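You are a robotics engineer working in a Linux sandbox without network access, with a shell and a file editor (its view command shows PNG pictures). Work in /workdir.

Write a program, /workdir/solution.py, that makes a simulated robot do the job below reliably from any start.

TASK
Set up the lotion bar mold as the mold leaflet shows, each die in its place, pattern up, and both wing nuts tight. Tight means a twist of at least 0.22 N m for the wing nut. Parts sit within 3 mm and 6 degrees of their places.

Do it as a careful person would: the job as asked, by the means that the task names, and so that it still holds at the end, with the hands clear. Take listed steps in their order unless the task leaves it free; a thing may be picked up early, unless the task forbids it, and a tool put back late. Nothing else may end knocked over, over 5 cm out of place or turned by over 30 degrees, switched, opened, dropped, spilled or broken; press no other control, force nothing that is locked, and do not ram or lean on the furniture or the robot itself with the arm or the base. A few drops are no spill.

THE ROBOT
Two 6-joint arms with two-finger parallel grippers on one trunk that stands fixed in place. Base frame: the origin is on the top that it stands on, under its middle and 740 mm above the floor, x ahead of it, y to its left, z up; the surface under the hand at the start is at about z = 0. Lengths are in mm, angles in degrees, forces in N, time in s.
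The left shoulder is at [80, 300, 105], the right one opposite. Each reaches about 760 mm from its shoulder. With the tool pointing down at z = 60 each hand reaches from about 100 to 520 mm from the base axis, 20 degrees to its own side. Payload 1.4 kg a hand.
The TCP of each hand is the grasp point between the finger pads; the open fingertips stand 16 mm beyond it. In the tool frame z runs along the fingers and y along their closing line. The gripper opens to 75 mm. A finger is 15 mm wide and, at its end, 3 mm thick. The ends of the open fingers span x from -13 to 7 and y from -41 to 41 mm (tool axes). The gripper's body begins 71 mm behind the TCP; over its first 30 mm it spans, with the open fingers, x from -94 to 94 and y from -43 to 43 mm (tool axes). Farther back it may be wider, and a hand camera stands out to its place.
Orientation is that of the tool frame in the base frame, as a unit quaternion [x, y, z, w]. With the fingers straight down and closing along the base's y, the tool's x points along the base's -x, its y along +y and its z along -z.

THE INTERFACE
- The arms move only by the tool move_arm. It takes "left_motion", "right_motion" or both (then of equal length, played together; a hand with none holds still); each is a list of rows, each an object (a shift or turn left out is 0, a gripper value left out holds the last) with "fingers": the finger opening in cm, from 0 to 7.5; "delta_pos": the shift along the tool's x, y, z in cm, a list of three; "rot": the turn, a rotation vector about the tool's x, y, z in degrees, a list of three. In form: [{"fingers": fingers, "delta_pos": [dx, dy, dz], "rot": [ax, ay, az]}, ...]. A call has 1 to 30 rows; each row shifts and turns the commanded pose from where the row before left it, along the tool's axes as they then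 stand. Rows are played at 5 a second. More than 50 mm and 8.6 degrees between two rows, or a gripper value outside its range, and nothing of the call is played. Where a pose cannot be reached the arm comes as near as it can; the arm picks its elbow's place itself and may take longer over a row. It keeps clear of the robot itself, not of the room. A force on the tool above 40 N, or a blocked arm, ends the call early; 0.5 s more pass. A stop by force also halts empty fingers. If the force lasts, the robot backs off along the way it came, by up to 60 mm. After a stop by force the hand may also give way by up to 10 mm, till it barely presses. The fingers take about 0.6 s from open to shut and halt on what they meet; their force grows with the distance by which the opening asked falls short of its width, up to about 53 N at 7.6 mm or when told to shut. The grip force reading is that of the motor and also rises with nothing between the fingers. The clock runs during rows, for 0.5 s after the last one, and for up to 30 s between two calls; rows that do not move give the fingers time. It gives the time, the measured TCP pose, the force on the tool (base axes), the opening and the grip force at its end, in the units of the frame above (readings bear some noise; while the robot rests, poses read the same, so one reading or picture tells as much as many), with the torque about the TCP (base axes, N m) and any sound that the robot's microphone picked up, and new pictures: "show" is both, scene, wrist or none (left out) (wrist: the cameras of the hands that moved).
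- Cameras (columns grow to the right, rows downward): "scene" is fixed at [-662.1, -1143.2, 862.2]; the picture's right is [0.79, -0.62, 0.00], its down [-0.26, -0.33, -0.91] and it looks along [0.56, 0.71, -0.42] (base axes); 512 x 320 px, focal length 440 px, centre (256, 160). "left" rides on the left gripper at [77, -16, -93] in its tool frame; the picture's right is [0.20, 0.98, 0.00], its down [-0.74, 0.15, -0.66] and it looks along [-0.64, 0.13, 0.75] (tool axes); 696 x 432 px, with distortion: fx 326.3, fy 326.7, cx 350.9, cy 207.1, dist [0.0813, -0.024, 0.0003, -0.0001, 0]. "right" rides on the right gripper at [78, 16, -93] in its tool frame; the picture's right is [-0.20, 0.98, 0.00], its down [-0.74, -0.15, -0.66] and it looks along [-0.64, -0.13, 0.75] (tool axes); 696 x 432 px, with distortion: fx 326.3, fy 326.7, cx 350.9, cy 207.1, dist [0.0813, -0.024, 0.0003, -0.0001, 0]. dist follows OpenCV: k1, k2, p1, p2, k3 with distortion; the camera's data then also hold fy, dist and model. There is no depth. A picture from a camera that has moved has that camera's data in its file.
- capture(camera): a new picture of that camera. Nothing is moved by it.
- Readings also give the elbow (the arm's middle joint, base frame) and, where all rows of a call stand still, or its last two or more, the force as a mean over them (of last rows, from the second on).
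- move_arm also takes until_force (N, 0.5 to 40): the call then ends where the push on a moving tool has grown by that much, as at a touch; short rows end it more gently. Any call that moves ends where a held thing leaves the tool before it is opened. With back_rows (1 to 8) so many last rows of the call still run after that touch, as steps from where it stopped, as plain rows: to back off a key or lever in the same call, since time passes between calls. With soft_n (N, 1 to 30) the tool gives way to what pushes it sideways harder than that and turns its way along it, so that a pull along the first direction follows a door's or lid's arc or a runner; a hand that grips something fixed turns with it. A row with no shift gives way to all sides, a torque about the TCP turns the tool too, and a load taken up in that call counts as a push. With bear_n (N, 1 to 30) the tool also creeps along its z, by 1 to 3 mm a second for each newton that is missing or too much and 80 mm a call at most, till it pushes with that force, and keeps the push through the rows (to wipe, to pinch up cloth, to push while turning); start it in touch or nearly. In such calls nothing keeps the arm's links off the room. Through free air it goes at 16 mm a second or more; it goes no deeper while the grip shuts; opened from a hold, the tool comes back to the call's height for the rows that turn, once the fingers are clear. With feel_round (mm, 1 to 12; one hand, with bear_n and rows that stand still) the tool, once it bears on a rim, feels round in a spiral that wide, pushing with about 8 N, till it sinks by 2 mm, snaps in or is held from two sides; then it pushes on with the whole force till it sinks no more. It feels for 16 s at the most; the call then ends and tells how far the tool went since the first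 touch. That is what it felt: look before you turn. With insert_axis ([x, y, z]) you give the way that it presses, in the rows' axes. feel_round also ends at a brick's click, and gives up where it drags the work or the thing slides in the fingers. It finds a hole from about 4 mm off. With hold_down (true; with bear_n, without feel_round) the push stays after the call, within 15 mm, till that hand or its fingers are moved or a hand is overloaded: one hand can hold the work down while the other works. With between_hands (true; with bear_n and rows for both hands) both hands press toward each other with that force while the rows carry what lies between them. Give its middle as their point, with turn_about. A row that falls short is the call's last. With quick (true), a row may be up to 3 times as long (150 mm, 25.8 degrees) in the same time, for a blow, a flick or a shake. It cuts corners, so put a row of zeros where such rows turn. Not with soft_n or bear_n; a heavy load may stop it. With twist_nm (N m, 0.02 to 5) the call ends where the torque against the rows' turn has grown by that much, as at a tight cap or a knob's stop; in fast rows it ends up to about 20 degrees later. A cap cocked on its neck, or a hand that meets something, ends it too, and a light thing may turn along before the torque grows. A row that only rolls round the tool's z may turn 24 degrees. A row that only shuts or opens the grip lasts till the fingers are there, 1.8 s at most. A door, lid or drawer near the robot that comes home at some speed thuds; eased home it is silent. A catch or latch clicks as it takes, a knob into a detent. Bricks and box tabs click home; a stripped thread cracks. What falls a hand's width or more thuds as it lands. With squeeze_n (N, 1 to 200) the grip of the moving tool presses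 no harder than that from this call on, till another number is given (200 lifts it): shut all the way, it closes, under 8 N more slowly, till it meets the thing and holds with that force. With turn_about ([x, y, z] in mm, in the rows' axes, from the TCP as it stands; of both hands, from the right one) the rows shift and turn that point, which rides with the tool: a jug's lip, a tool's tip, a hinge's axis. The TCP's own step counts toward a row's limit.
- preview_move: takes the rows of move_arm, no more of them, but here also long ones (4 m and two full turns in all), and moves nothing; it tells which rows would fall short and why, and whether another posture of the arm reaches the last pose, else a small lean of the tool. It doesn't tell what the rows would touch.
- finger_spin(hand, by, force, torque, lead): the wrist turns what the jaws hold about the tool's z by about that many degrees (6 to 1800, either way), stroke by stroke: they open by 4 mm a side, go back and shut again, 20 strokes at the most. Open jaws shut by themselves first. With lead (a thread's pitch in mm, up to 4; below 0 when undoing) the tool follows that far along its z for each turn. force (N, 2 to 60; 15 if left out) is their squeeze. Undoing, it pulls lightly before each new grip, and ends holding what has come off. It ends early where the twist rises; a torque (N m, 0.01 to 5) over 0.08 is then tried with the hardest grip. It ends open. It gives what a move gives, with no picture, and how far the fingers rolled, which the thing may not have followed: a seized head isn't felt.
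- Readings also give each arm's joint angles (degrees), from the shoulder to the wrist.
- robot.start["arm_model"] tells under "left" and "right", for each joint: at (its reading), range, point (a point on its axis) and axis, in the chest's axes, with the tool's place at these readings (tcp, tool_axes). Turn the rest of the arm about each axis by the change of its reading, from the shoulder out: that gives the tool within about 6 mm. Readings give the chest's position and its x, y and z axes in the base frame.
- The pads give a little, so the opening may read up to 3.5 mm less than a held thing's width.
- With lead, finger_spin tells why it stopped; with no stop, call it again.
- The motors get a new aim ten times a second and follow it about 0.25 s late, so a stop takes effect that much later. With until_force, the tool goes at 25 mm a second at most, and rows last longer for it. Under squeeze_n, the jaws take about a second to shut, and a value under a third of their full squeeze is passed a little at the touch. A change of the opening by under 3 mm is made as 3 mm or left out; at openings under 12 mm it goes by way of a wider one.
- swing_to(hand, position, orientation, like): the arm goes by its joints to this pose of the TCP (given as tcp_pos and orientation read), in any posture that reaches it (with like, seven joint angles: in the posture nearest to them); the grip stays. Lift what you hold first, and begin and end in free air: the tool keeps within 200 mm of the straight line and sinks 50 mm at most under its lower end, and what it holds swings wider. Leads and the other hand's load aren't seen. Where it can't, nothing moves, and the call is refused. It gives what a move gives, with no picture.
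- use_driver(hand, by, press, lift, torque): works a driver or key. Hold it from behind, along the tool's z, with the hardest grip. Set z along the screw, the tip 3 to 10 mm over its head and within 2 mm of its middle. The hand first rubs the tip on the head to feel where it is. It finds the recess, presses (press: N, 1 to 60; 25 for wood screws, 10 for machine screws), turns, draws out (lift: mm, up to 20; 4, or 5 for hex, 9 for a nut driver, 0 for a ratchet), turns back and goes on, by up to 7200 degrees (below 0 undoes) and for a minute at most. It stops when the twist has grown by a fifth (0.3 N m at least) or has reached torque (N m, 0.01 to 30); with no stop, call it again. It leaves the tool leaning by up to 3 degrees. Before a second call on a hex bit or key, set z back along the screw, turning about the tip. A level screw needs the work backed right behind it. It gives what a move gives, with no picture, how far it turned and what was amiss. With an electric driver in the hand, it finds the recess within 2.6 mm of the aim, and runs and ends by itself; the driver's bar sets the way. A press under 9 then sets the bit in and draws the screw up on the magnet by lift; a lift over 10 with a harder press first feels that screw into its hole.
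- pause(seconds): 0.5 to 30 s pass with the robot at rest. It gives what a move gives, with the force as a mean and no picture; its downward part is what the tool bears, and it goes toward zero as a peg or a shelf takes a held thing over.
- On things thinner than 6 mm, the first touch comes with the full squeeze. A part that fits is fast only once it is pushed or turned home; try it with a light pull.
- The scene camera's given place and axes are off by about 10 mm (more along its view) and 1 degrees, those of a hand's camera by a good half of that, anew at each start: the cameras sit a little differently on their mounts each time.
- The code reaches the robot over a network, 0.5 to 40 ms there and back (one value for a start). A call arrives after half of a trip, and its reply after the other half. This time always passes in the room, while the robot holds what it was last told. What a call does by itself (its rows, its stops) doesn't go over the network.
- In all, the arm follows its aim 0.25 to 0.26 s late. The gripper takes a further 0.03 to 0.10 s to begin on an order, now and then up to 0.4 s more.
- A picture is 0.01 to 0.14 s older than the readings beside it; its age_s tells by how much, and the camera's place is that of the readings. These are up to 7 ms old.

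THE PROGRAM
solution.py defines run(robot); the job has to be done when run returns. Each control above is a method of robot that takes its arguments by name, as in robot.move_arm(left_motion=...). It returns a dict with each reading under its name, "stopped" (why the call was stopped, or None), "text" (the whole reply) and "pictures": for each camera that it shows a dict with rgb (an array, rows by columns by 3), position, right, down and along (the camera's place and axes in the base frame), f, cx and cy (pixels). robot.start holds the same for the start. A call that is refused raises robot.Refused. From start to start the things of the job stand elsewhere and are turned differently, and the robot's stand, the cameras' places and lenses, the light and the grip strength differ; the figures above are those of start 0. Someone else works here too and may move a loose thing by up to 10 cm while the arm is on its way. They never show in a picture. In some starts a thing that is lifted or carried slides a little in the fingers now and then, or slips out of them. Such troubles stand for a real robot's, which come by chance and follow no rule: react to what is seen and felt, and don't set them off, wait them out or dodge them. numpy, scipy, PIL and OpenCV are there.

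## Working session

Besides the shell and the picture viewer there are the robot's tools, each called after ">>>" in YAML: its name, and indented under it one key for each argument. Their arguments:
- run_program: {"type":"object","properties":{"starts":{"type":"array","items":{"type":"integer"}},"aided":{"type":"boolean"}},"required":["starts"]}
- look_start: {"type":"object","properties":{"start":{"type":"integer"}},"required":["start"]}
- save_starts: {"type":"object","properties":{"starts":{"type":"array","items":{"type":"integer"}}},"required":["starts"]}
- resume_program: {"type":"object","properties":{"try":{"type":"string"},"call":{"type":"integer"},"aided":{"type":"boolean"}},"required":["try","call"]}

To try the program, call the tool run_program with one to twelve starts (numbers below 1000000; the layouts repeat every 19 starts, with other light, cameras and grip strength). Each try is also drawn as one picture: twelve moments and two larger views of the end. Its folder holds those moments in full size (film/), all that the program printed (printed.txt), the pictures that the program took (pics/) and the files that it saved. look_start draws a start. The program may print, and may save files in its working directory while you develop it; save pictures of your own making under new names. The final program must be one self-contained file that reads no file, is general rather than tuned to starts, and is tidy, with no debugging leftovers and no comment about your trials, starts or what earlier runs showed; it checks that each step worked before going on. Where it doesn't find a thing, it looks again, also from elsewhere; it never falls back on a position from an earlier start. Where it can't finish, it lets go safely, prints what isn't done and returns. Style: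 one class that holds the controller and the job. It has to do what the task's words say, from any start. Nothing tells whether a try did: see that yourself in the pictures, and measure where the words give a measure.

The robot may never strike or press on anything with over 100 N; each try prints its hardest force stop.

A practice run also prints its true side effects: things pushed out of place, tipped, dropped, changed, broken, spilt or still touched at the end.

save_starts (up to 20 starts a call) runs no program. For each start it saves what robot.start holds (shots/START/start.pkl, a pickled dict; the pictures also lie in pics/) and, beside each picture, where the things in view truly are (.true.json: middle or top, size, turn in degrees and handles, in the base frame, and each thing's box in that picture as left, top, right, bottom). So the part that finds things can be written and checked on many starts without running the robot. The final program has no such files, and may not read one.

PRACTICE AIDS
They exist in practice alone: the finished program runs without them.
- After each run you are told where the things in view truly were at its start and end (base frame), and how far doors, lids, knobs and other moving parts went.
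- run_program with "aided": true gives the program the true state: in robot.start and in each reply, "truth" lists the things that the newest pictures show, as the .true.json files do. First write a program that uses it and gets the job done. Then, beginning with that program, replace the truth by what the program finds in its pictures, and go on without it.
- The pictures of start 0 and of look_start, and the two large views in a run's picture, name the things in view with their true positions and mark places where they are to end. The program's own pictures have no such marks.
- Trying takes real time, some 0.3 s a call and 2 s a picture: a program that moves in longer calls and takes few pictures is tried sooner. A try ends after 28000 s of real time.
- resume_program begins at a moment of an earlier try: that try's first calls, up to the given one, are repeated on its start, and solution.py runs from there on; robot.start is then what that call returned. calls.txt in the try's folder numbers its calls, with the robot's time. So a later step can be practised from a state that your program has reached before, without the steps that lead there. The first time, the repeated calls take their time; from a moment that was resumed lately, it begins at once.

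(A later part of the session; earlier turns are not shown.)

View /workdir/g.png

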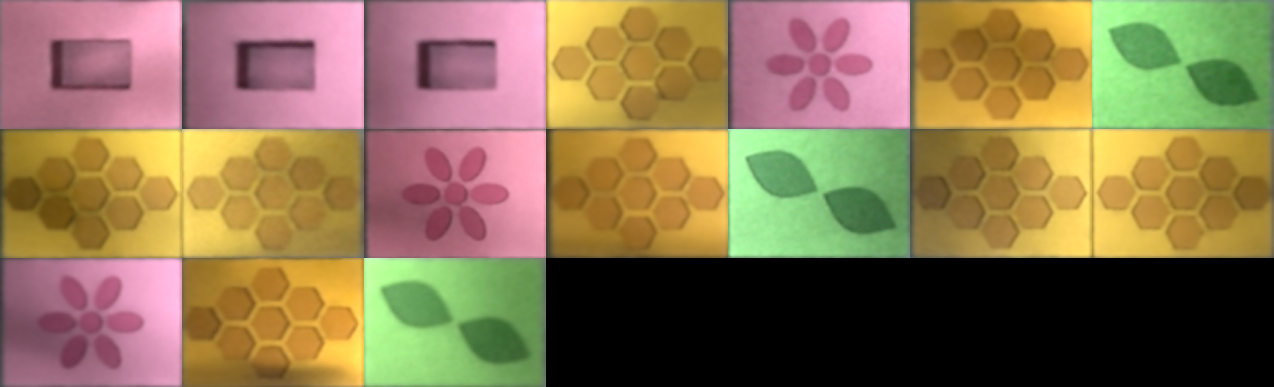

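```bash
cd /workdir && wc -l src/*.py && cat build.sh && cat src/a_geo.py src/b_cam.py
```

```text
  161 src/a_geo.py
  137 src/b_cam.py
  296 src/c_fit.py
  292 src/d_ctl.py
  408 src/e_job.py
  113 src/f_nut.py
   57 src/g_run.py
    4 src/z_end.py
 1468 total
#!/bin/sh
cd /workdir; if [ -n "$1" ]; then cat src/[a-y]_*.py dev/hook.py "$@" > solution.py; else cat src/[a-z]_*.py > solution.py; fi; python3 -c "import solution"
"""Sets up the lotion bar mold: dies, walls, dividers, clamp frame and wing nuts.

The right hand brings the small parts within reach of the left hand, which assembles.
Everything is found with the hand cameras, by fitting box models to the pictures.
Poses are 4 x 4 matrices; lengths are in mm and angles in degrees.
"""
from collections import namedtuple
from contextlib import suppress
from itertools import combinations, product
from types import SimpleNamespace

import cv2
import numpy as np
from numpy.linalg import inv, norm
from scipy.optimize import least_squares
from scipy.spatial.transform import Rotation

LEFT, RIGHT = 'left', 'right'
OTHER = {LEFT: RIGHT, RIGHT: LEFT}


# ---------------------------------------------------------------- poses

def pose(x=0.0, y=0.0, z=0.0, yaw=0.0):
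    c, s = np.cos(np.radians(yaw)), np.sin(np.radians(yaw))
    return np.array([[c, -s, 0, x], [s, c, 0, y], [0, 0, 1, z], [0, 0, 0, 1]])


def exp_pose(step):
    """The pose of a shift and a rotation vector."""
    T = np.eye(4)
    T[:3, :3] = cv2.Rodrigues(np.radians(np.array(step[3:], float)))[0]
    T[:3, 3] = step[:3]
    return T


def log_pose(T):
    return np.r_[T[:3, 3], Rotation.from_matrix(T[:3, :3]).as_rotvec(degrees=True)]


def tilt(x=0.0, y=0.0):
    return exp_pose([0, 0, 0, x, y, 0])


def apply(T, points):
    return np.asarray(points, float) @ T[:3, :3].T + T[:3, 3]


def yaw_of(T):
    return np.degrees(np.arctan2(T[1, 0], T[0, 0]))


def wrap(angle, period=360):
    return (angle + period / 2) % period - period / 2


def level(T, z=None):
    """The pose with its tilt taken out, and at height z if that is given."""
    return pose(T[0, 3], T[1, 3], T[2, 3] if z is None else z, yaw_of(T))


def turned_like(T, other):
    """The pose, or the same turned half round if that is more like the other one."""
    return T @ pose(yaw=180) if T[:2, 0] @ other[:2, 0] < 0 else T


def apart(A, B):
    return norm(A[:2, 3] - B[:2, 3])


DOWN = np.diag([-1.0, 1.0, -1.0, 1.0])  # the tool with its fingers down, facing +x


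# ---------------------------------------------------------------- the arms

ARM_BASE = {LEFT: np.array([60.0, 300.0, 105.0]), RIGHT: np.array([60.0, -300.0, 105.0])}
MIRROR = {LEFT: -1, RIGHT: 1}
SHOULDER, UPPER_ARM, FOREARM, WRIST_LINK, ELBOW_BEND = 20.0, 264.0, 252.2, 74.2, np.radians(13.76)
WRIST_TO_TCP = np.array([44.4, 0.0, 166.0])
JOINT_MIN = np.array([-148.0, -88, 2, -88, 2, -118])
JOINT_MAX = np.array([173.0, 118, 175, 88, 178, 118])


def forward_kinematics(hand, joints):
    pan, lift, elbow, bend, swing, roll = np.radians(joints)
    side = MIRROR[hand]
    out = np.array([np.cos(pan), side * np.sin(pan), 0])
    across = np.array([-out[1], out[0], 0])

    def ray(angle):
        return np.sin(angle) * out + [0, 0, np.cos(angle)]

    total = lift + elbow + bend
    wrist = (ARM_BASE[hand] + SHOULDER * out + UPPER_ARM * ray(lift)
             + FOREARM * ray(lift + elbow - ELBOW_BEND) + WRIST_LINK * ray(total))
    z = np.sin(swing) * ray(total) + side * np.cos(swing) * across
    ahead = ray(total - np.pi / 2)
    x = -np.cos(roll) * ahead - side * np.sin(roll) * np.cross(z, ahead)
    T = np.eye(4)
    T[:3, :3] = np.c_[x, np.cross(z, x), z]
    T[:3, 3] = wrist + T[:3, :3] @ WRIST_TO_TCP
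    return T


def inverse_kinematics(hand, T):
    """Joint angles for a tool pose; beyond reach the elbow comes out straight."""
    side = MIRROR[hand]
    wrist = apply(T, -WRIST_TO_TCP) - ARM_BASE[hand]
    pan = np.arctan2(wrist[1], wrist[0])
    out = np.array([np.cos(pan), np.sin(pan), 0])
    x, z = T[:3, 0], T[:3, 2]
    total = np.arctan2(z @ out, z[2]) % (2 * np.pi)
    swing = np.arccos(np.clip(side * (z[1] * out[0] - z[0] * out[1]), -1, 1))
    r = norm(wrist[:2]) - SHOULDER - WRIST_LINK * np.sin(total)
    h = wrist[2] - WRIST_LINK * np.cos(total)
    fold = np.arccos(np.clip((r * r + h * h - UPPER_ARM ** 2 - FOREARM ** 2) / (2 * UPPER_ARM * FOREARM), -1, 1))
    lift = np.arctan2(r, h) - np.arctan2(FOREARM * np.sin(fold), UPPER_ARM + FOREARM * np.cos(fold))
    elbow = fold + ELBOW_BEND
    ahead = -np.cos(total) * out + [0, 0, np.sin(total)]
    roll = np.arctan2(np.cross(x, ahead) @ z, -ahead @ x)
    return np.degrees([side * pan, lift, elbow, total - lift - elbow, swing, side * roll])


def joint_margin(joints):
    """Degrees left to the nearest joint limit or to a stretched elbow."""
    return min((joints - JOINT_MIN).min(), (JOINT_MAX - joints).min(), joints[2] - 25)


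# How large an arm's errors may be: joint zeros, sag of two joints, height and tilt of its foot, camera mount.
ERROR_SPREAD = np.array([1.5, 1.5, 1.5, 2.5, 2, 2.5, 0.7, 0.7, 5, 0.5, 0.5, 0.4, 0.2, 0.5, 0.25, 0.25, 0.25])


def true_pose(hand, read, errors):
    """Where the tool is when its pose is read as `read`."""
    joints = inverse_kinematics(hand, read)
    upper = UPPER_ARM * np.sin(np.radians(joints[1])) - 60
    fore = FOREARM * np.sin(np.radians(joints[1] + joints[2]) - ELBOW_BEND) - 220
    sag = [0, errors[6] * (upper + 0.6 * fore) / 300, errors[7] * fore / 500, 0, 0, 0]
    foot = pose(*ARM_BASE[hand][:2]) @ exp_pose([0, 0, *errors[8:11], 0]) @ pose(*-ARM_BASE[hand][:2])
    return foot @ forward_kinematics(hand, joints + errors[:6] + sag) @ inv(forward_kinematics(hand, joints)) @ read


def motor_pose(hand, T, errors):
    """The pose to ask for so that the tool truly comes to T."""
    read = T
    for _ in range(3):
        read = T @ inv(true_pose(hand, read, errors)) @ read
    return read


def polar_pose(hand, azimuth, radius, z, pitch=0.0, roll=0.0):
    """A tool pose told from the foot of the arm; pitch tips the fingers outward."""
    return (pose(*ARM_BASE[hand][:2], 0, azimuth) @ pose(radius, 0, z) @ tilt(y=-pitch)
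            @ pose(yaw=roll) @ DOWN)


def bearing(hand, T):
    """Azimuth and radius of a pose, told from the foot of the arm."""
    x, y = T[:2, 3] - ARM_BASE[hand][:2]
    return np.degrees(np.arctan2(y, x)), np.hypot(x, y)


# ---------------------------------------------------------------- pictures

# The outline of a finger in the tool frame, with y counted from its inner face.
FINGER_OUTLINE = np.array([[7.4, 22.48, -48], [7.13, 7.56, -11.67], [7.04, 2.73, 16.12],
                           [5.7, 0.19, 16.57], [-6.75, -0.36, 13.73], [-29.7, 0.9, -12.5]])
FINGER_WAIST = [[7.2, 7.6, -11.7], [7.2, 0, -11.7], [-29, 0, -11.7], [-22, 5, -11.7]]
FINGER_SOLIDS = [np.array(FINGER_WAIST + [[7.1, 0, 16.6], [7.1, 2.8, 16.2], [-7, 0, 14]]),
                 np.array(FINGER_WAIST + [[7.4, 24, -51], [7.4, 24, -65], [7.4, 0, -65], [-80, 0, -68], [-45, 1, -30]])]
GRIPPER_BODY = np.array(list(product([7], [-50, 50], [-55, -95])))


def gripper_points(gap):
    """Points all over the fingers and the underside of the gripper, whose far side hangs lower, in the tool frame."""
    fingers = np.vstack([np.linspace(a, b, 12) for solid in FINGER_SOLIDS for a, b in combinations(solid, 2)]) + [0, gap / 2, 0]
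    body = [(x, y, -71 if x > -60 else -45) for x, y in product(np.linspace(-100, 94, 26), np.linspace(-48, 48, 13))]
    return np.vstack([fingers, fingers * [1, -1, 1], body])


def project(view, points):
    """Pixels of points that are given in the camera's frame."""
    return points[..., :2] / np.maximum(points[..., 2:], 1) * view.focal + view.centre


def sample(image, pixels):
    flat = pixels.reshape(len(pixels), -1, 2).astype(np.float32)
    values = cv2.remap(image, flat[..., 0], flat[..., 1], cv2.INTER_LINEAR, borderMode=cv2.BORDER_CONSTANT)
    return values.reshape(pixels.shape[:-1] + image.shape[2:])


def paint(image, pixels, value=1):
    """Fills the convex hull of some pixels."""
    corners = np.round(np.clip(pixels, -1e5, 1e5) * 16).astype(np.int32)
    cv2.fillConvexPoly(image, cv2.convexHull(corners), value, shift=4)


def develop(picture):
    """A picture without its distortion, in linear light."""
    focal = np.array([picture['f'], picture['fy']])
    centre = np.array([picture['cx'], picture['cy']]) - 0.5
    K = np.array([[focal[0], 0, centre[0]], [0, focal[1], centre[1]], [0, 0, 1]])
    rows, columns = picture['rgb'].shape[:2]
    maps = cv2.initUndistortRectifyMap(K, np.array(picture['dist'], float), None, K, (columns, rows), cv2.CV_32FC1)
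    light = ((picture['rgb'] / 255) ** 2.2).astype(np.float32)
    light = np.maximum(cv2.GaussianBlur(cv2.remap(light, *maps, cv2.INTER_CUBIC), (0, 0), 0.7), 0)
    inside = (maps[0] > 3) & (maps[0] < columns - 4) & (maps[1] > 3) & (maps[1] < rows - 4)
    return SimpleNamespace(focal=focal, centre=centre, light=light, clear=inside.astype(np.float32), members={})


def mask_gripper(view, mount, gap):
    """Strikes the fingers and the gripper's body from the usable pixels."""
    covered = np.zeros(view.clear.shape, np.uint8)
    solids = [(solid + [0, gap / 2, 0]) * [1, side, 1] for solid in FINGER_SOLIDS for side in (-1, 1)]
    for solid in solids + [GRIPPER_BODY]:
        paint(covered, project(view, apply(inv(mount), solid)))
    view.clear *= 1 - cv2.dilate(covered, np.ones((7, 7)))


def find_edges(view, pixels, normals, reach, member=None, plain=None):
    """Looks along the normals for the edge that leads out of the pixels of `member`.

    Any other edge counts by `plain`. Gives the distance to each edge and a weight, which is 0 where there is none.
    """
    steps = np.arange(-reach - 3, reach + 3.1, 0.5)
    line = pixels[:, None] + steps[:, None] * normals[:, None]
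    along = normals[:, None, ::-1] * [-1.2, 1.2]
    light = sum(sample(view.light, line + k * along) for k in (-1, 0, 1)) / 3
    slope = np.zeros(line.shape[:2])
    slope[:, 1:-1] = norm(light[:, 2:] - light[:, :-2], axis=2)
    contrast = slope / (norm(light, axis=2) + 0.01)
    peak = (slope >= np.roll(slope, 1, 1)) & (slope > np.roll(slope, -1, 1)) & (abs(steps) <= reach)
    score = peak * (contrast > 0.05) * np.minimum(contrast / 0.15, 1) * (sample(view.clear, line) > 0.99)
    if member is not None:
        share = sum(sample(member, line + k * along) for k in (-1, 0, 1)) / 3
        drop = sum(np.roll(share, k, 1) - np.roll(share, -k, 1) for k in (3, 4, 5)) / 3
        score *= np.maximum(plain[:, None], drop * (drop > 0.25) * (plain[:, None] < 0.7))
    best = (score * np.exp(-(steps / reach) ** 2)).argmax(1).clip(1, len(steps) - 2)
    rows = np.arange(len(pixels))
    before, top, after = (slope[rows, best + k] for k in (-1, 0, 1))
    fine = 0.25 * (before - after) / np.minimum(before - 2 * top + after, -1e-9)
    return steps[best] + fine.clip(-0.5, 0.5), score[rows, best]


def image_motion(view, T, points, directions):
    """Pixels and edge normals of model points, and how a small move of the model shifts them."""
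    seen = apply(T, points)
    pixels = project(view, seen)
    normals = project(view, apply(T, points + 0.1 * directions[0])) - pixels
    normals = normals[:, ::-1] * [-1, 1] / (norm(normals, axis=1, keepdims=True) + 1e-12)
    outward = project(view, apply(T, points + 0.1 * directions[1])) - pixels
    normals *= np.sign((normals * outward).sum(1, keepdims=True))
    scaled = normals * view.focal
    gradient = np.c_[scaled, -(scaled * seen[:, :2]).sum(1) / seen[:, 2]] / seen[:, 2:] @ T[:3, :3]
    return pixels, normals, np.c_[gradient, np.radians(np.cross(points, gradient))]


def fit_mount(view, nominal, gap):
    """The camera's true pose in the tool frame, from the outline of the open fingers."""
    points, tangents = [], []
    for side in (-1, 1):
        corners = (FINGER_OUTLINE + [0, gap / 2, 0]) * [1, side, 1]
        for a, b, count in zip(corners, corners[1:], (16, 12, 2, 6, 14)):
            points += [a + t * (b - a) for t in np.linspace(0, 1, count + 2)[1:-1]]
            tangents += [side * (b - a) / norm(b - a)] * count
    points, tangents = np.array(points), np.array(tangents)
    directions = np.array([tangents, np.cross(tangents, nominal[:3, 3] - points) / 100])
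    normals = image_motion(view, inv(nominal), points, directions)[1]
    shade = np.log(cv2.GaussianBlur(view.light.max(2), (0, 0), 1) + 0.002)
    shifts = np.array(list(product(range(-14, 15), range(-14, 15), range(-24, 25, 2))), float)
    pixels = project(view, apply(inv(nominal), points) + shifts[:, None])
    step = (sample(shade, pixels + 3 * normals) - sample(shade, pixels - 3 * normals)).clip(-0.8, 0.8).mean(1)
    T = exp_pose([*shifts[step.argmax()], 0, 0, 0]) @ inv(nominal)
    stiffness = np.diag(1 / np.array([5, 4, 6, 0.5, 0.5, 0.5]) ** 2)
    for reach in (6, 4, 3, 3, 2, 2, 2):
        pixels, normals, J = image_motion(view, T, points, directions)
        offset, weight = find_edges(view, pixels, normals, reach)
        weight *= sample(shade, pixels + 3 * normals) > sample(shade, pixels - 3 * normals)
        weight /= (1 + (offset / (0.2 * reach)) ** 2) * 0.4 ** 2
        T = T @ exp_pose(np.linalg.solve(J.T * weight @ J + stiffness,
                                         J.T @ (weight * offset) - stiffness @ log_pose(nominal @ T)))
    return inv(T), np.mean((weight > 0) & (abs(offset) < 0.7))


def read_tool(reply, hand):
    """The tool's pose as the motors tell it."""
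    T = np.eye(4)
    T[:3, :3] = Rotation.from_quat(reply[hand + '_orientation']).as_matrix()
    T[:3, 3] = reply[hand + '_tcp_pos']
    return T


def read_camera(picture):
    """The camera's pose as the motors tell it."""
    T = np.eye(4)
    T[:3, :3] = Rotation.from_matrix(np.c_[picture['right'], picture['down'], picture['along']]).as_matrix()
    T[:3, 3] = picture['position']
    return T
```

```bash
cd /workdir && cat src/c_fit.py
```

```text
# ---------------------------------------------------------------- the parts

def prism(polygon, low, high, axes=(0, 1, 2), taper=1.0):
    """A convex polygon (counter-clockwise) drawn out from low to high, where it is smaller by `taper`."""
    polygon = np.array(polygon, float)
    bottom, top = (np.c_[polygon * k, np.full(len(polygon), z)] for z, k in ((low, 1), (high, taper)))
    sides = np.cross(np.roll(bottom, -1, 0) - bottom, top - bottom)
    normals = np.vstack([sides, [0, 0, -1], [0, 0, 1]])
    offsets = np.r_[(sides * bottom).sum(1), -low, high]
    edges = np.concatenate([np.stack(ends, 1) for ends in
                            ((bottom, np.roll(bottom, 1, 0)), (top, np.roll(top, 1, 0)), (bottom, top))])
    return SimpleNamespace(corners=np.vstack([bottom, top])[:, axes], normals=normals[:, axes],
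                           offsets=offsets, edges=edges[..., axes])


def box(length, width, low, high, x=0.0, y=0.0):
    return prism(np.array([[-1, -1], [1, -1], [1, 1], [-1, 1]]) * [length / 2, width / 2] + [x, y], low, high)


def cylinder(radius, low, high, x=0.0, taper=1.0):
    turn = np.arange(16) * np.pi / 8
    return prism(np.c_[np.cos(turn), np.sin(turn)] * radius * 1.013 + [x, 0], low, high, taper=taper)


def part(name, colour, solids, holes=(), period=180, spacing=2.0, face=None, lowest=-1.0):
    """A model of solids less holes, which looks the same again after a turn by `period`.

    It holds points along its edges; `rim` marks those round its top face. Below `lowest` its holder may hide it.
    """
    points, tangents = [], []
    for a, b in np.concatenate([solid.edges for solid in [*solids, *holes]]):
        count = max(1, round(norm(b - a) / spacing))
        points += [a + (k + 0.5) / count * (b - a) for k in range(count)]
        tangents += [(b - a) / norm(b - a)] * count
    points, tangents = np.array(points), np.array(tangents)
    corners = np.vstack([solid.corners for solid in solids])
    height = corners[:, 2].max()

    def material(spots):
        solid, hole = (np.any([(spots @ s.normals.T < s.offsets).all(1) for s in group], axis=0) for group in (solids, holes))
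        return solid & ~hole

    aside, below = 0.15 * np.cross(tangents, [0, 0, 1]), points - [0, 0, 0.05]
    rim = (abs(points[:, 2] - (face or height)) < 0.01) & (material(below + aside) != material(below - aside))
    return SimpleNamespace(name=name, kind=name.split()[-1], colour=colour, solids=solids, holes=holes, period=period, points=points,
                           tangents=tangents, rim=rim, corners=corners, height=height, lowest=lowest,
                           radius=norm(corners[:, :2], axis=1).max())


# The plate's origin is the middle of its top face; its label lies toward -y. All other origins are underneath.
PLATE_TOP, TRAY_TOP, RAIL_TOP, STUD_X, STUD_HEIGHT = 17.0, 5.0, 15.0, 110.0, 68.0
BOSS_HEIGHT, GROOVE_DEPTH, GROOVE_Y = 5.0, 6.0, 23.5
BOSS_X, SLOT_X = (-56.4, 0.0, 56.4), (-84.6, -28.2, 28.2, 84.6)
PLATE = part('plate', 'steel', [box(259.1, 99.4, -0.1, 0)], [box(170, 14, -0.1, 0, y=-40)], 360, 3, lowest=-0.05)
PLATE_OUTLINE = part('plate', 'steel or label', PLATE.solids, spacing=3, lowest=-0.05)
STUDS = part('studs', 'steel', [cylinder(4, 0, STUD_HEIGHT, x) for x in (-STUD_X, STUD_X)])
DIES = {colour: part(colour + ' die', colour, [box(48, 34, 0, 14)]) for colour in ('yellow', 'pink', 'green')}
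WALL = part('wall', 'ivory', [box(186.3, 11, 0, 46)], [box(7.2, 4, 0, 46, x, 3.5) for x in SLOT_X], 360, lowest=4)
DIVIDER = part('divider', 'blue', [box(42.8, 5.9, 0, 40)], spacing=1.2, lowest=8)
FRAME = part('frame', 'black', [box(250, 58, 0, 8)],
             [box(50.3, 36, 0, 8, x) for x in BOSS_X] + [cylinder(4.8, 0, 8, x) for x in (-STUD_X, STUD_X)],
             spacing=3, lowest=7.9)
WING = np.array([[7, 2.5], [17, 7], [20.5, 18.5], [18, 20.6], [12, 20.3], [7.2, 12.4]])
NUT = part('wing nut', 'yellow',
           [cylinder(9.55, 0, 12.1, taper=0.82)] + [prism(wing, -1.85, 1.85, (0, 2, 1)) for wing in (WING, WING[::-1] * [-1, 1])],
           [cylinder(4.35, 0, 12.1)], face=12.1)


def altered(thing, **changes):
    return SimpleNamespace(**{**vars(thing), **changes})


def top_face(model):
    """The model with only the edges round its top face, which show even when it sits between other parts."""
    return altered(model, **{key: vars(model)[key][model.rim] for key in ('points', 'tangents', 'rim')})


def covers(model, eye, points, within=np.inf):
    """Which of the sight lines from the eye through the points meet the model, within so many times their length."""
    def span(solid):
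        slope = (points - eye) @ solid.normals.T + 1e-12
        reach = (solid.offsets - solid.normals @ eye) / slope
        return np.where(slope < 0, reach, -np.inf).max(1), np.where(slope > 0, reach, np.inf).min(1)

    gaps = [span(hole) for hole in model.holes]
    hit = np.zeros(len(points), bool)
    for start, end in map(span, model.solids):
        hit |= (end > start) & (start < within) & ~np.any([(a < start + 1e-6) & (b > end - 1e-6) for a, b in gaps], axis=0)
    return hit


def outline(model, eye, with_rim=False):
    """Points of the model's silhouette, their directions along it and out of it, and which are only rim."""
    aside = np.cross(model.tangents, model.points - eye)
    aside /= norm(aside, axis=1, keepdims=True) + 1e-9
    outward = covers(model, eye, model.points - 0.15 * aside).astype(int) - covers(model, eye, model.points + 0.15 * aside)
    keep = ((outward != 0) | (model.rim & with_rim)) & (model.points[:, 2] > model.lowest)
    aside[outward < 0] *= -1
    return model.points[keep], np.array([model.tangents[keep], aside[keep]]), outward[keep] == 0


# ---------------------------------------------------------------- finding the parts

def ramp(values, zero, one):
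    return np.clip((values - zero) / (one - zero), 0, 1)


def log_colours(view):
    """Logarithms of red over green, of blue over green and of green."""
    logs = np.log(cv2.GaussianBlur(view.light, (0, 0), 0.8) + 0.001)
    return np.dstack([logs[..., 0] - logs[..., 1], logs[..., 2] - logs[..., 1], logs[..., 1]])


def table_colour(views):
    """The commonest dull green, by which the camera's colour cast is taken out."""
    colours = np.vstack([log_colours(view)[view.clear > 0] for view in views])
    counts, reds, blues = np.histogram2d(*colours[:, :2].T, 50, [[-0.85, -0.25], [-0.45, 0.15]])
    blurred = cv2.GaussianBlur(counts, (0, 0), 2)
    blurred *= (blues[None, 1:] - reds[1:, None] > 0) * (blues[None, 1:] + reds[1:, None] < -0.3)
    red, blue = np.unravel_index(blurred.argmax(), counts.shape)
    return np.median(colours[norm(colours[:, :2] - [reds[red], blues[blue]], axis=1) < 0.1], axis=0)


def membership(view, colour):
    """For each pixel, from 0 to 1, whether it has this colour."""
    if colour in view.members:
        return view.members[colour]
    red, blue, shade = np.moveaxis(view.colours, 2, 0)
    pale = ramp(red - blue, 0.9, 0.65) * ramp(shade, -1.9, -1.4)
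    if colour == 'steel':
        member = pale * ramp(red - blue, 0, 0.09) * ramp(red, 0.25, 0.38)
    elif colour == 'steel or label':
        member = np.maximum(pale * ramp(red - blue, 0.05, 0.16) * ramp(red, 0.2, 0.34),
                            cv2.dilate(ramp(blue - red, 0.12, 0.3), np.ones((3, 3))))
    elif colour == 'ivory':
        member = pale * ramp(red - blue, 0.12, 0.27) * ramp(red, 0.2, 0.34)
    elif colour == 'table':
        member = ramp(np.hypot(red, blue), 0.24, 0.16)
    elif colour == 'black':
        member = ramp(shade, -1.1, -1.9)
    elif colour == 'blue':
        member = ramp(blue - red, 0.35, 0.95)
    elif colour == 'green':
        member = ramp(blue, -0.2, -0.6) * ramp(red, 0.4, 0.2)
    elif colour == 'pink':
        member = ramp(red, 0.7, 1.05) * ramp(blue, -0.1, 0.1)
    else:
        member = ramp(red - blue, 0.8, 1.7) * ramp(blue, -0.1, -0.4) * ramp(red, 0.2, 0.4)
    return view.members.setdefault(colour, member.astype(np.float32))


def without(view, things, margin=4):
    """The view with some things, given as (model, pose), struck from its usable pixels."""
    covered = np.zeros(view.clear.shape, np.uint8)
    for model, T in things:
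        for solid in model.solids:
            corners = apply(inv(view.camera) @ T, solid.corners)
            if corners[:, 2].max() > 1:
                paint(covered, project(view, corners))
    covered = cv2.dilate(covered, np.ones((2 * margin + 1, 2 * margin + 1)))
    return altered(view, clear=view.clear * (1 - covered))


def fit(view, model, guess, spread, reaches, start=None, colourless=0.0, sideways=(0, 1, 0), around=()):
    """Moves a model from a guessed pose, trusted within `spread`, onto its edges in the view.

    Edges where its colour does not end count by `colourless`. Things `around` it, as (model, pose), may hide it.
    `quality` is the share of edge points that match, and `across` is that share for the edges that run `sideways`.
    """
    member = membership(view, model.colour)
    stiffness = np.diag(1 / np.array(spread, float) ** 2)
    T = guess if start is None else start
    for reach in reaches:
        seen = inv(view.camera) @ T
        points, directions, crease = outline(model, inv(seen)[:3, 3], reach <= 4)
        pixels, normals, J = image_motion(view, seen, points, directions)
        usable = (sample(view.clear, pixels) > 0.99) & (apply(seen, points)[:, 2] > 10) if len(points) else []
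        for other, place in around if len(points) else ():
            usable &= ~covers(other, (inv(place) @ view.camera)[:3, 3], apply(inv(place) @ T, points), 1.01)
        if np.sum(usable) < 6:
            return SimpleNamespace(pose=guess, quality=0.0, across=0.0, hits=0, usable=0, seen=0.0, information=np.zeros((6, 6)))
        J = J[usable]
        offset, strength = find_edges(view, pixels[usable], normals[usable], reach, member, np.where(crease[usable], 0.7, colourless))
        pull = stiffness @ log_pose(inv(guess) @ T)
        step, slack = np.zeros(6), 0.2 * norm(J[:, :3], axis=1)  # the pixels that 0.2 mm make
        for scale in (0.5, 0.25, 0.15):
            weight = strength / (1 + ((offset - J @ step) / (slack + scale * reach)) ** 2)
            information = J.T * weight @ J
            step = np.linalg.solve(information + stiffness, J.T @ (weight * offset) - pull)
        T = T @ exp_pose(step)
    miss = offset - J @ step
    matched = (strength > 0) & (abs(miss) < 0.7 + slack)
    across = matched[abs(directions[0][usable] @ sideways) > 0.9]
    return SimpleNamespace(pose=T, quality=matched.mean(), across=across.mean() if len(across) > 3 else 1.0, hits=matched.sum(), usable=len(matched), seen=np.mean(usable),
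                           information=information, dbg=(pixels[usable] + normals[usable] * offset[:, None] * (strength > 0)[:, None], strength, miss), dbg2=(points[usable], directions[0][usable], J))


def from_above(view, image, low, high, z, grain):
    """An image of the view laid out on the plane at height z; rows go with y and columns with x."""
    x, y = (np.arange(a, b, grain) for a, b in zip(low, high))
    plane = np.dstack([*np.meshgrid(x, y), np.full((len(y), len(x)), z)])
    return sample(image, project(view, apply(inv(view.camera), plane)))


def stencil(model, T, eye, z, grain, half):
    """The model's silhouette as it falls on the plane at height z, about the model's own place."""
    image = np.zeros((2 * half + 1, 2 * half + 1), np.float32)
    for solids, value in ((model.solids, 1), (model.holes if model.height < 10 else (), 0)):
        for solid in solids:
            rays = apply(T, solid.corners if value else solid.corners * [1, 1, 0.5]) - eye
            spots = eye[:2] + rays[:, :2] * (z - eye[2]) / rays[:, 2:]
            paint(image, (spots - T[:2, 3]) / grain + half, value)
    return image


def detect(view, model, z, low, high, most=1):
    """Rough poses (score, pose) of a model that stands at height z between the corners low and high."""
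    model = PLATE_OUTLINE if model is PLATE else model
    grain = 1.0 if model.radius < 40 else 2.5
    half = int((model.radius + 0.8 * model.height + 10) / grain)
    plane, eye = z + model.height / 2, view.camera[:3, 3]
    low, high = np.array(low) - half * grain, np.array(high) + half * grain
    evidence = from_above(view, (2 * membership(view, model.colour) - 1) * view.clear, low, high, plane, grain)
    size = int(model.radius / grain) | 1
    found, untried = [], np.ones(evidence[half:-half, half:-half].shape, np.uint8)
    for _ in range(most):
        near, around = (cv2.blur(np.maximum(evidence, 0), (k * size, k * size))[half:-half, half:-half] for k in (1, 3))
        density = (near - around) * untried
        if density.max() < 0.04:
            break
        spot = np.array(np.unravel_index(density.argmax(), density.shape))
        cv2.circle(untried, spot[::-1].tolist(), size, 0, -1)
        step = np.clip(500 / model.radius, 4, 15)
        yaws, window = np.arange(0, 180, step), int(model.radius / grain)
        for _ in range(2):
            a = np.maximum(spot - window, 0)
            area = evidence[a[0]:spot[0] + window + 2 * half + 1, a[1]:spot[1] + window + 2 * half + 1]
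            place, results = low + (spot[::-1] + half) * grain, []
            for yaw in yaws:
                inside = stencil(model, pose(*place, z, yaw), eye, plane, grain, half)
                ring = cv2.dilate(inside, np.ones((7, 7))) - inside
                pattern = inside / inside.sum() - ring / ring.sum()
                _, score, _, at = cv2.minMaxLoc(cv2.matchTemplate(area, pattern, cv2.TM_CCORR))
                results.append((score / 2, yaw, a + at[::-1], inside))
            score, yaw, spot, inside = max(results, key=lambda result: result[0])
            yaws, window = yaw + np.linspace(-step, step, 7), 8
        found.append((score, pose(*(low + (spot[::-1] + half) * grain), z, yaw)))
        taken = evidence[spot[0]:spot[0] + 2 * half + 1, spot[1]:spot[1] + 2 * half + 1]
        taken[(cv2.dilate(inside, np.ones((7, 7))) > 0) & (taken > 0)] = 0
    return found


def settle_fit(view, model, guess, spread):
    """Fits a model from a rough guess; of a plate or wall it also tells which way round it is."""
    near = np.clip(14 * view.focal[0] / norm(guess[:3, 3] - view.camera[:3, 3]), 8, 24)
    rough = fit(view, PLATE_OUTLINE if model is PLATE else model, guess, spread, [near, near * 0.7, near * 0.4, 4])
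    ways = [pose()] if model.period == 180 else [pose(), pose(yaw=180)]
    fits = [fit(view, model, guess @ way, spread, [4, 3, 2], start=rough.pose @ way) for way in ways]
    return max(fits, key=lambda result: slot_contrast(view, result.pose) if model is WALL else result.quality)


def slot_contrast(view, T):
    """How much darker a wall's top is at its slots than beside them."""
    spots = np.array([[[x + dx, 3, WALL.height] for dx in (0, -6.5 * np.sign(x))] for x in SLOT_X])
    pixels = project(view, apply(inv(view.camera) @ T, spots))
    shade = sample(view.colours[..., 2], pixels)
    return ((shade[:, 1] - shade[:, 0]).clip(-0.5, 0.5) * (sample(view.clear, pixels).min(1) > 0.99)).sum()



def read_die_order(view):
    """The dies' colours from left to right in the leaflet's drawing from above, or None if that is not in view."""
    def blobs(colour):
        mask = (membership(view, colour) * view.clear > 0.4).astype(np.uint8)
        stats, centres = cv2.connectedComponentsWithStats(cv2.morphologyEx(mask, cv2.MORPH_CLOSE, np.ones((3, 3))))[2:]
        rays = np.c_[(centres - view.centre) / view.focal, np.ones(len(centres))] @ view.camera[:3, :3].T
        beyond = (rays[:, 0] > 0) & (view.camera[2, 3] + rays[:, 2] / rays[:, 0] * (WORKSPACE[1][0] - view.camera[0, 3]) > 30)
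        return [SimpleNamespace(colour=colour, pixel=centre, size=area ** 0.5, leftward=ray[1] / ray[0])
                for centre, area, ray, far in zip(centres[1:], stats[1:, 4], rays[1:], beyond[1:]) if far and area > 15]

    orders = set()
    for trio in product(*map(blobs, DIES)):
        left, middle, right = sorted(trio, key=lambda blob: -blob.leftward)
        pitch = (right.pixel - left.pixel) / 2
        if (norm(left.pixel + pitch - middle.pixel) > 0.2 * norm(pitch)
                or not all(0.58 < blob.size / norm(pitch) < 1 for blob in trio)):
            continue
        # The black clamp frame is drawn along both sides of the row.
        across = np.outer(np.linspace(-0.55, 0.55, 23), pitch[::-1] * [-1, 1])
        shade = sample(view.colours[..., 2], np.array([blob.pixel + across for blob in trio]))
        paper = np.percentile(sample(view.colours[..., 2], middle.pixel + 4 * across), 90)
        say('   trio', left.colour, middle.colour, right.colour, norm(pitch), [blob.size / norm(pitch) for blob in trio], paper - shade[:, :8].min(1), paper - shade[:, -8:].min(1))
        if max(shade[:, :8].min(1).max(), shade[:, -8:].min(1).max()) < paper - 2.1:
            orders.add((left.colour, middle.colour, right.colour))
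    return orders.pop() if len(orders) == 1 else None
```

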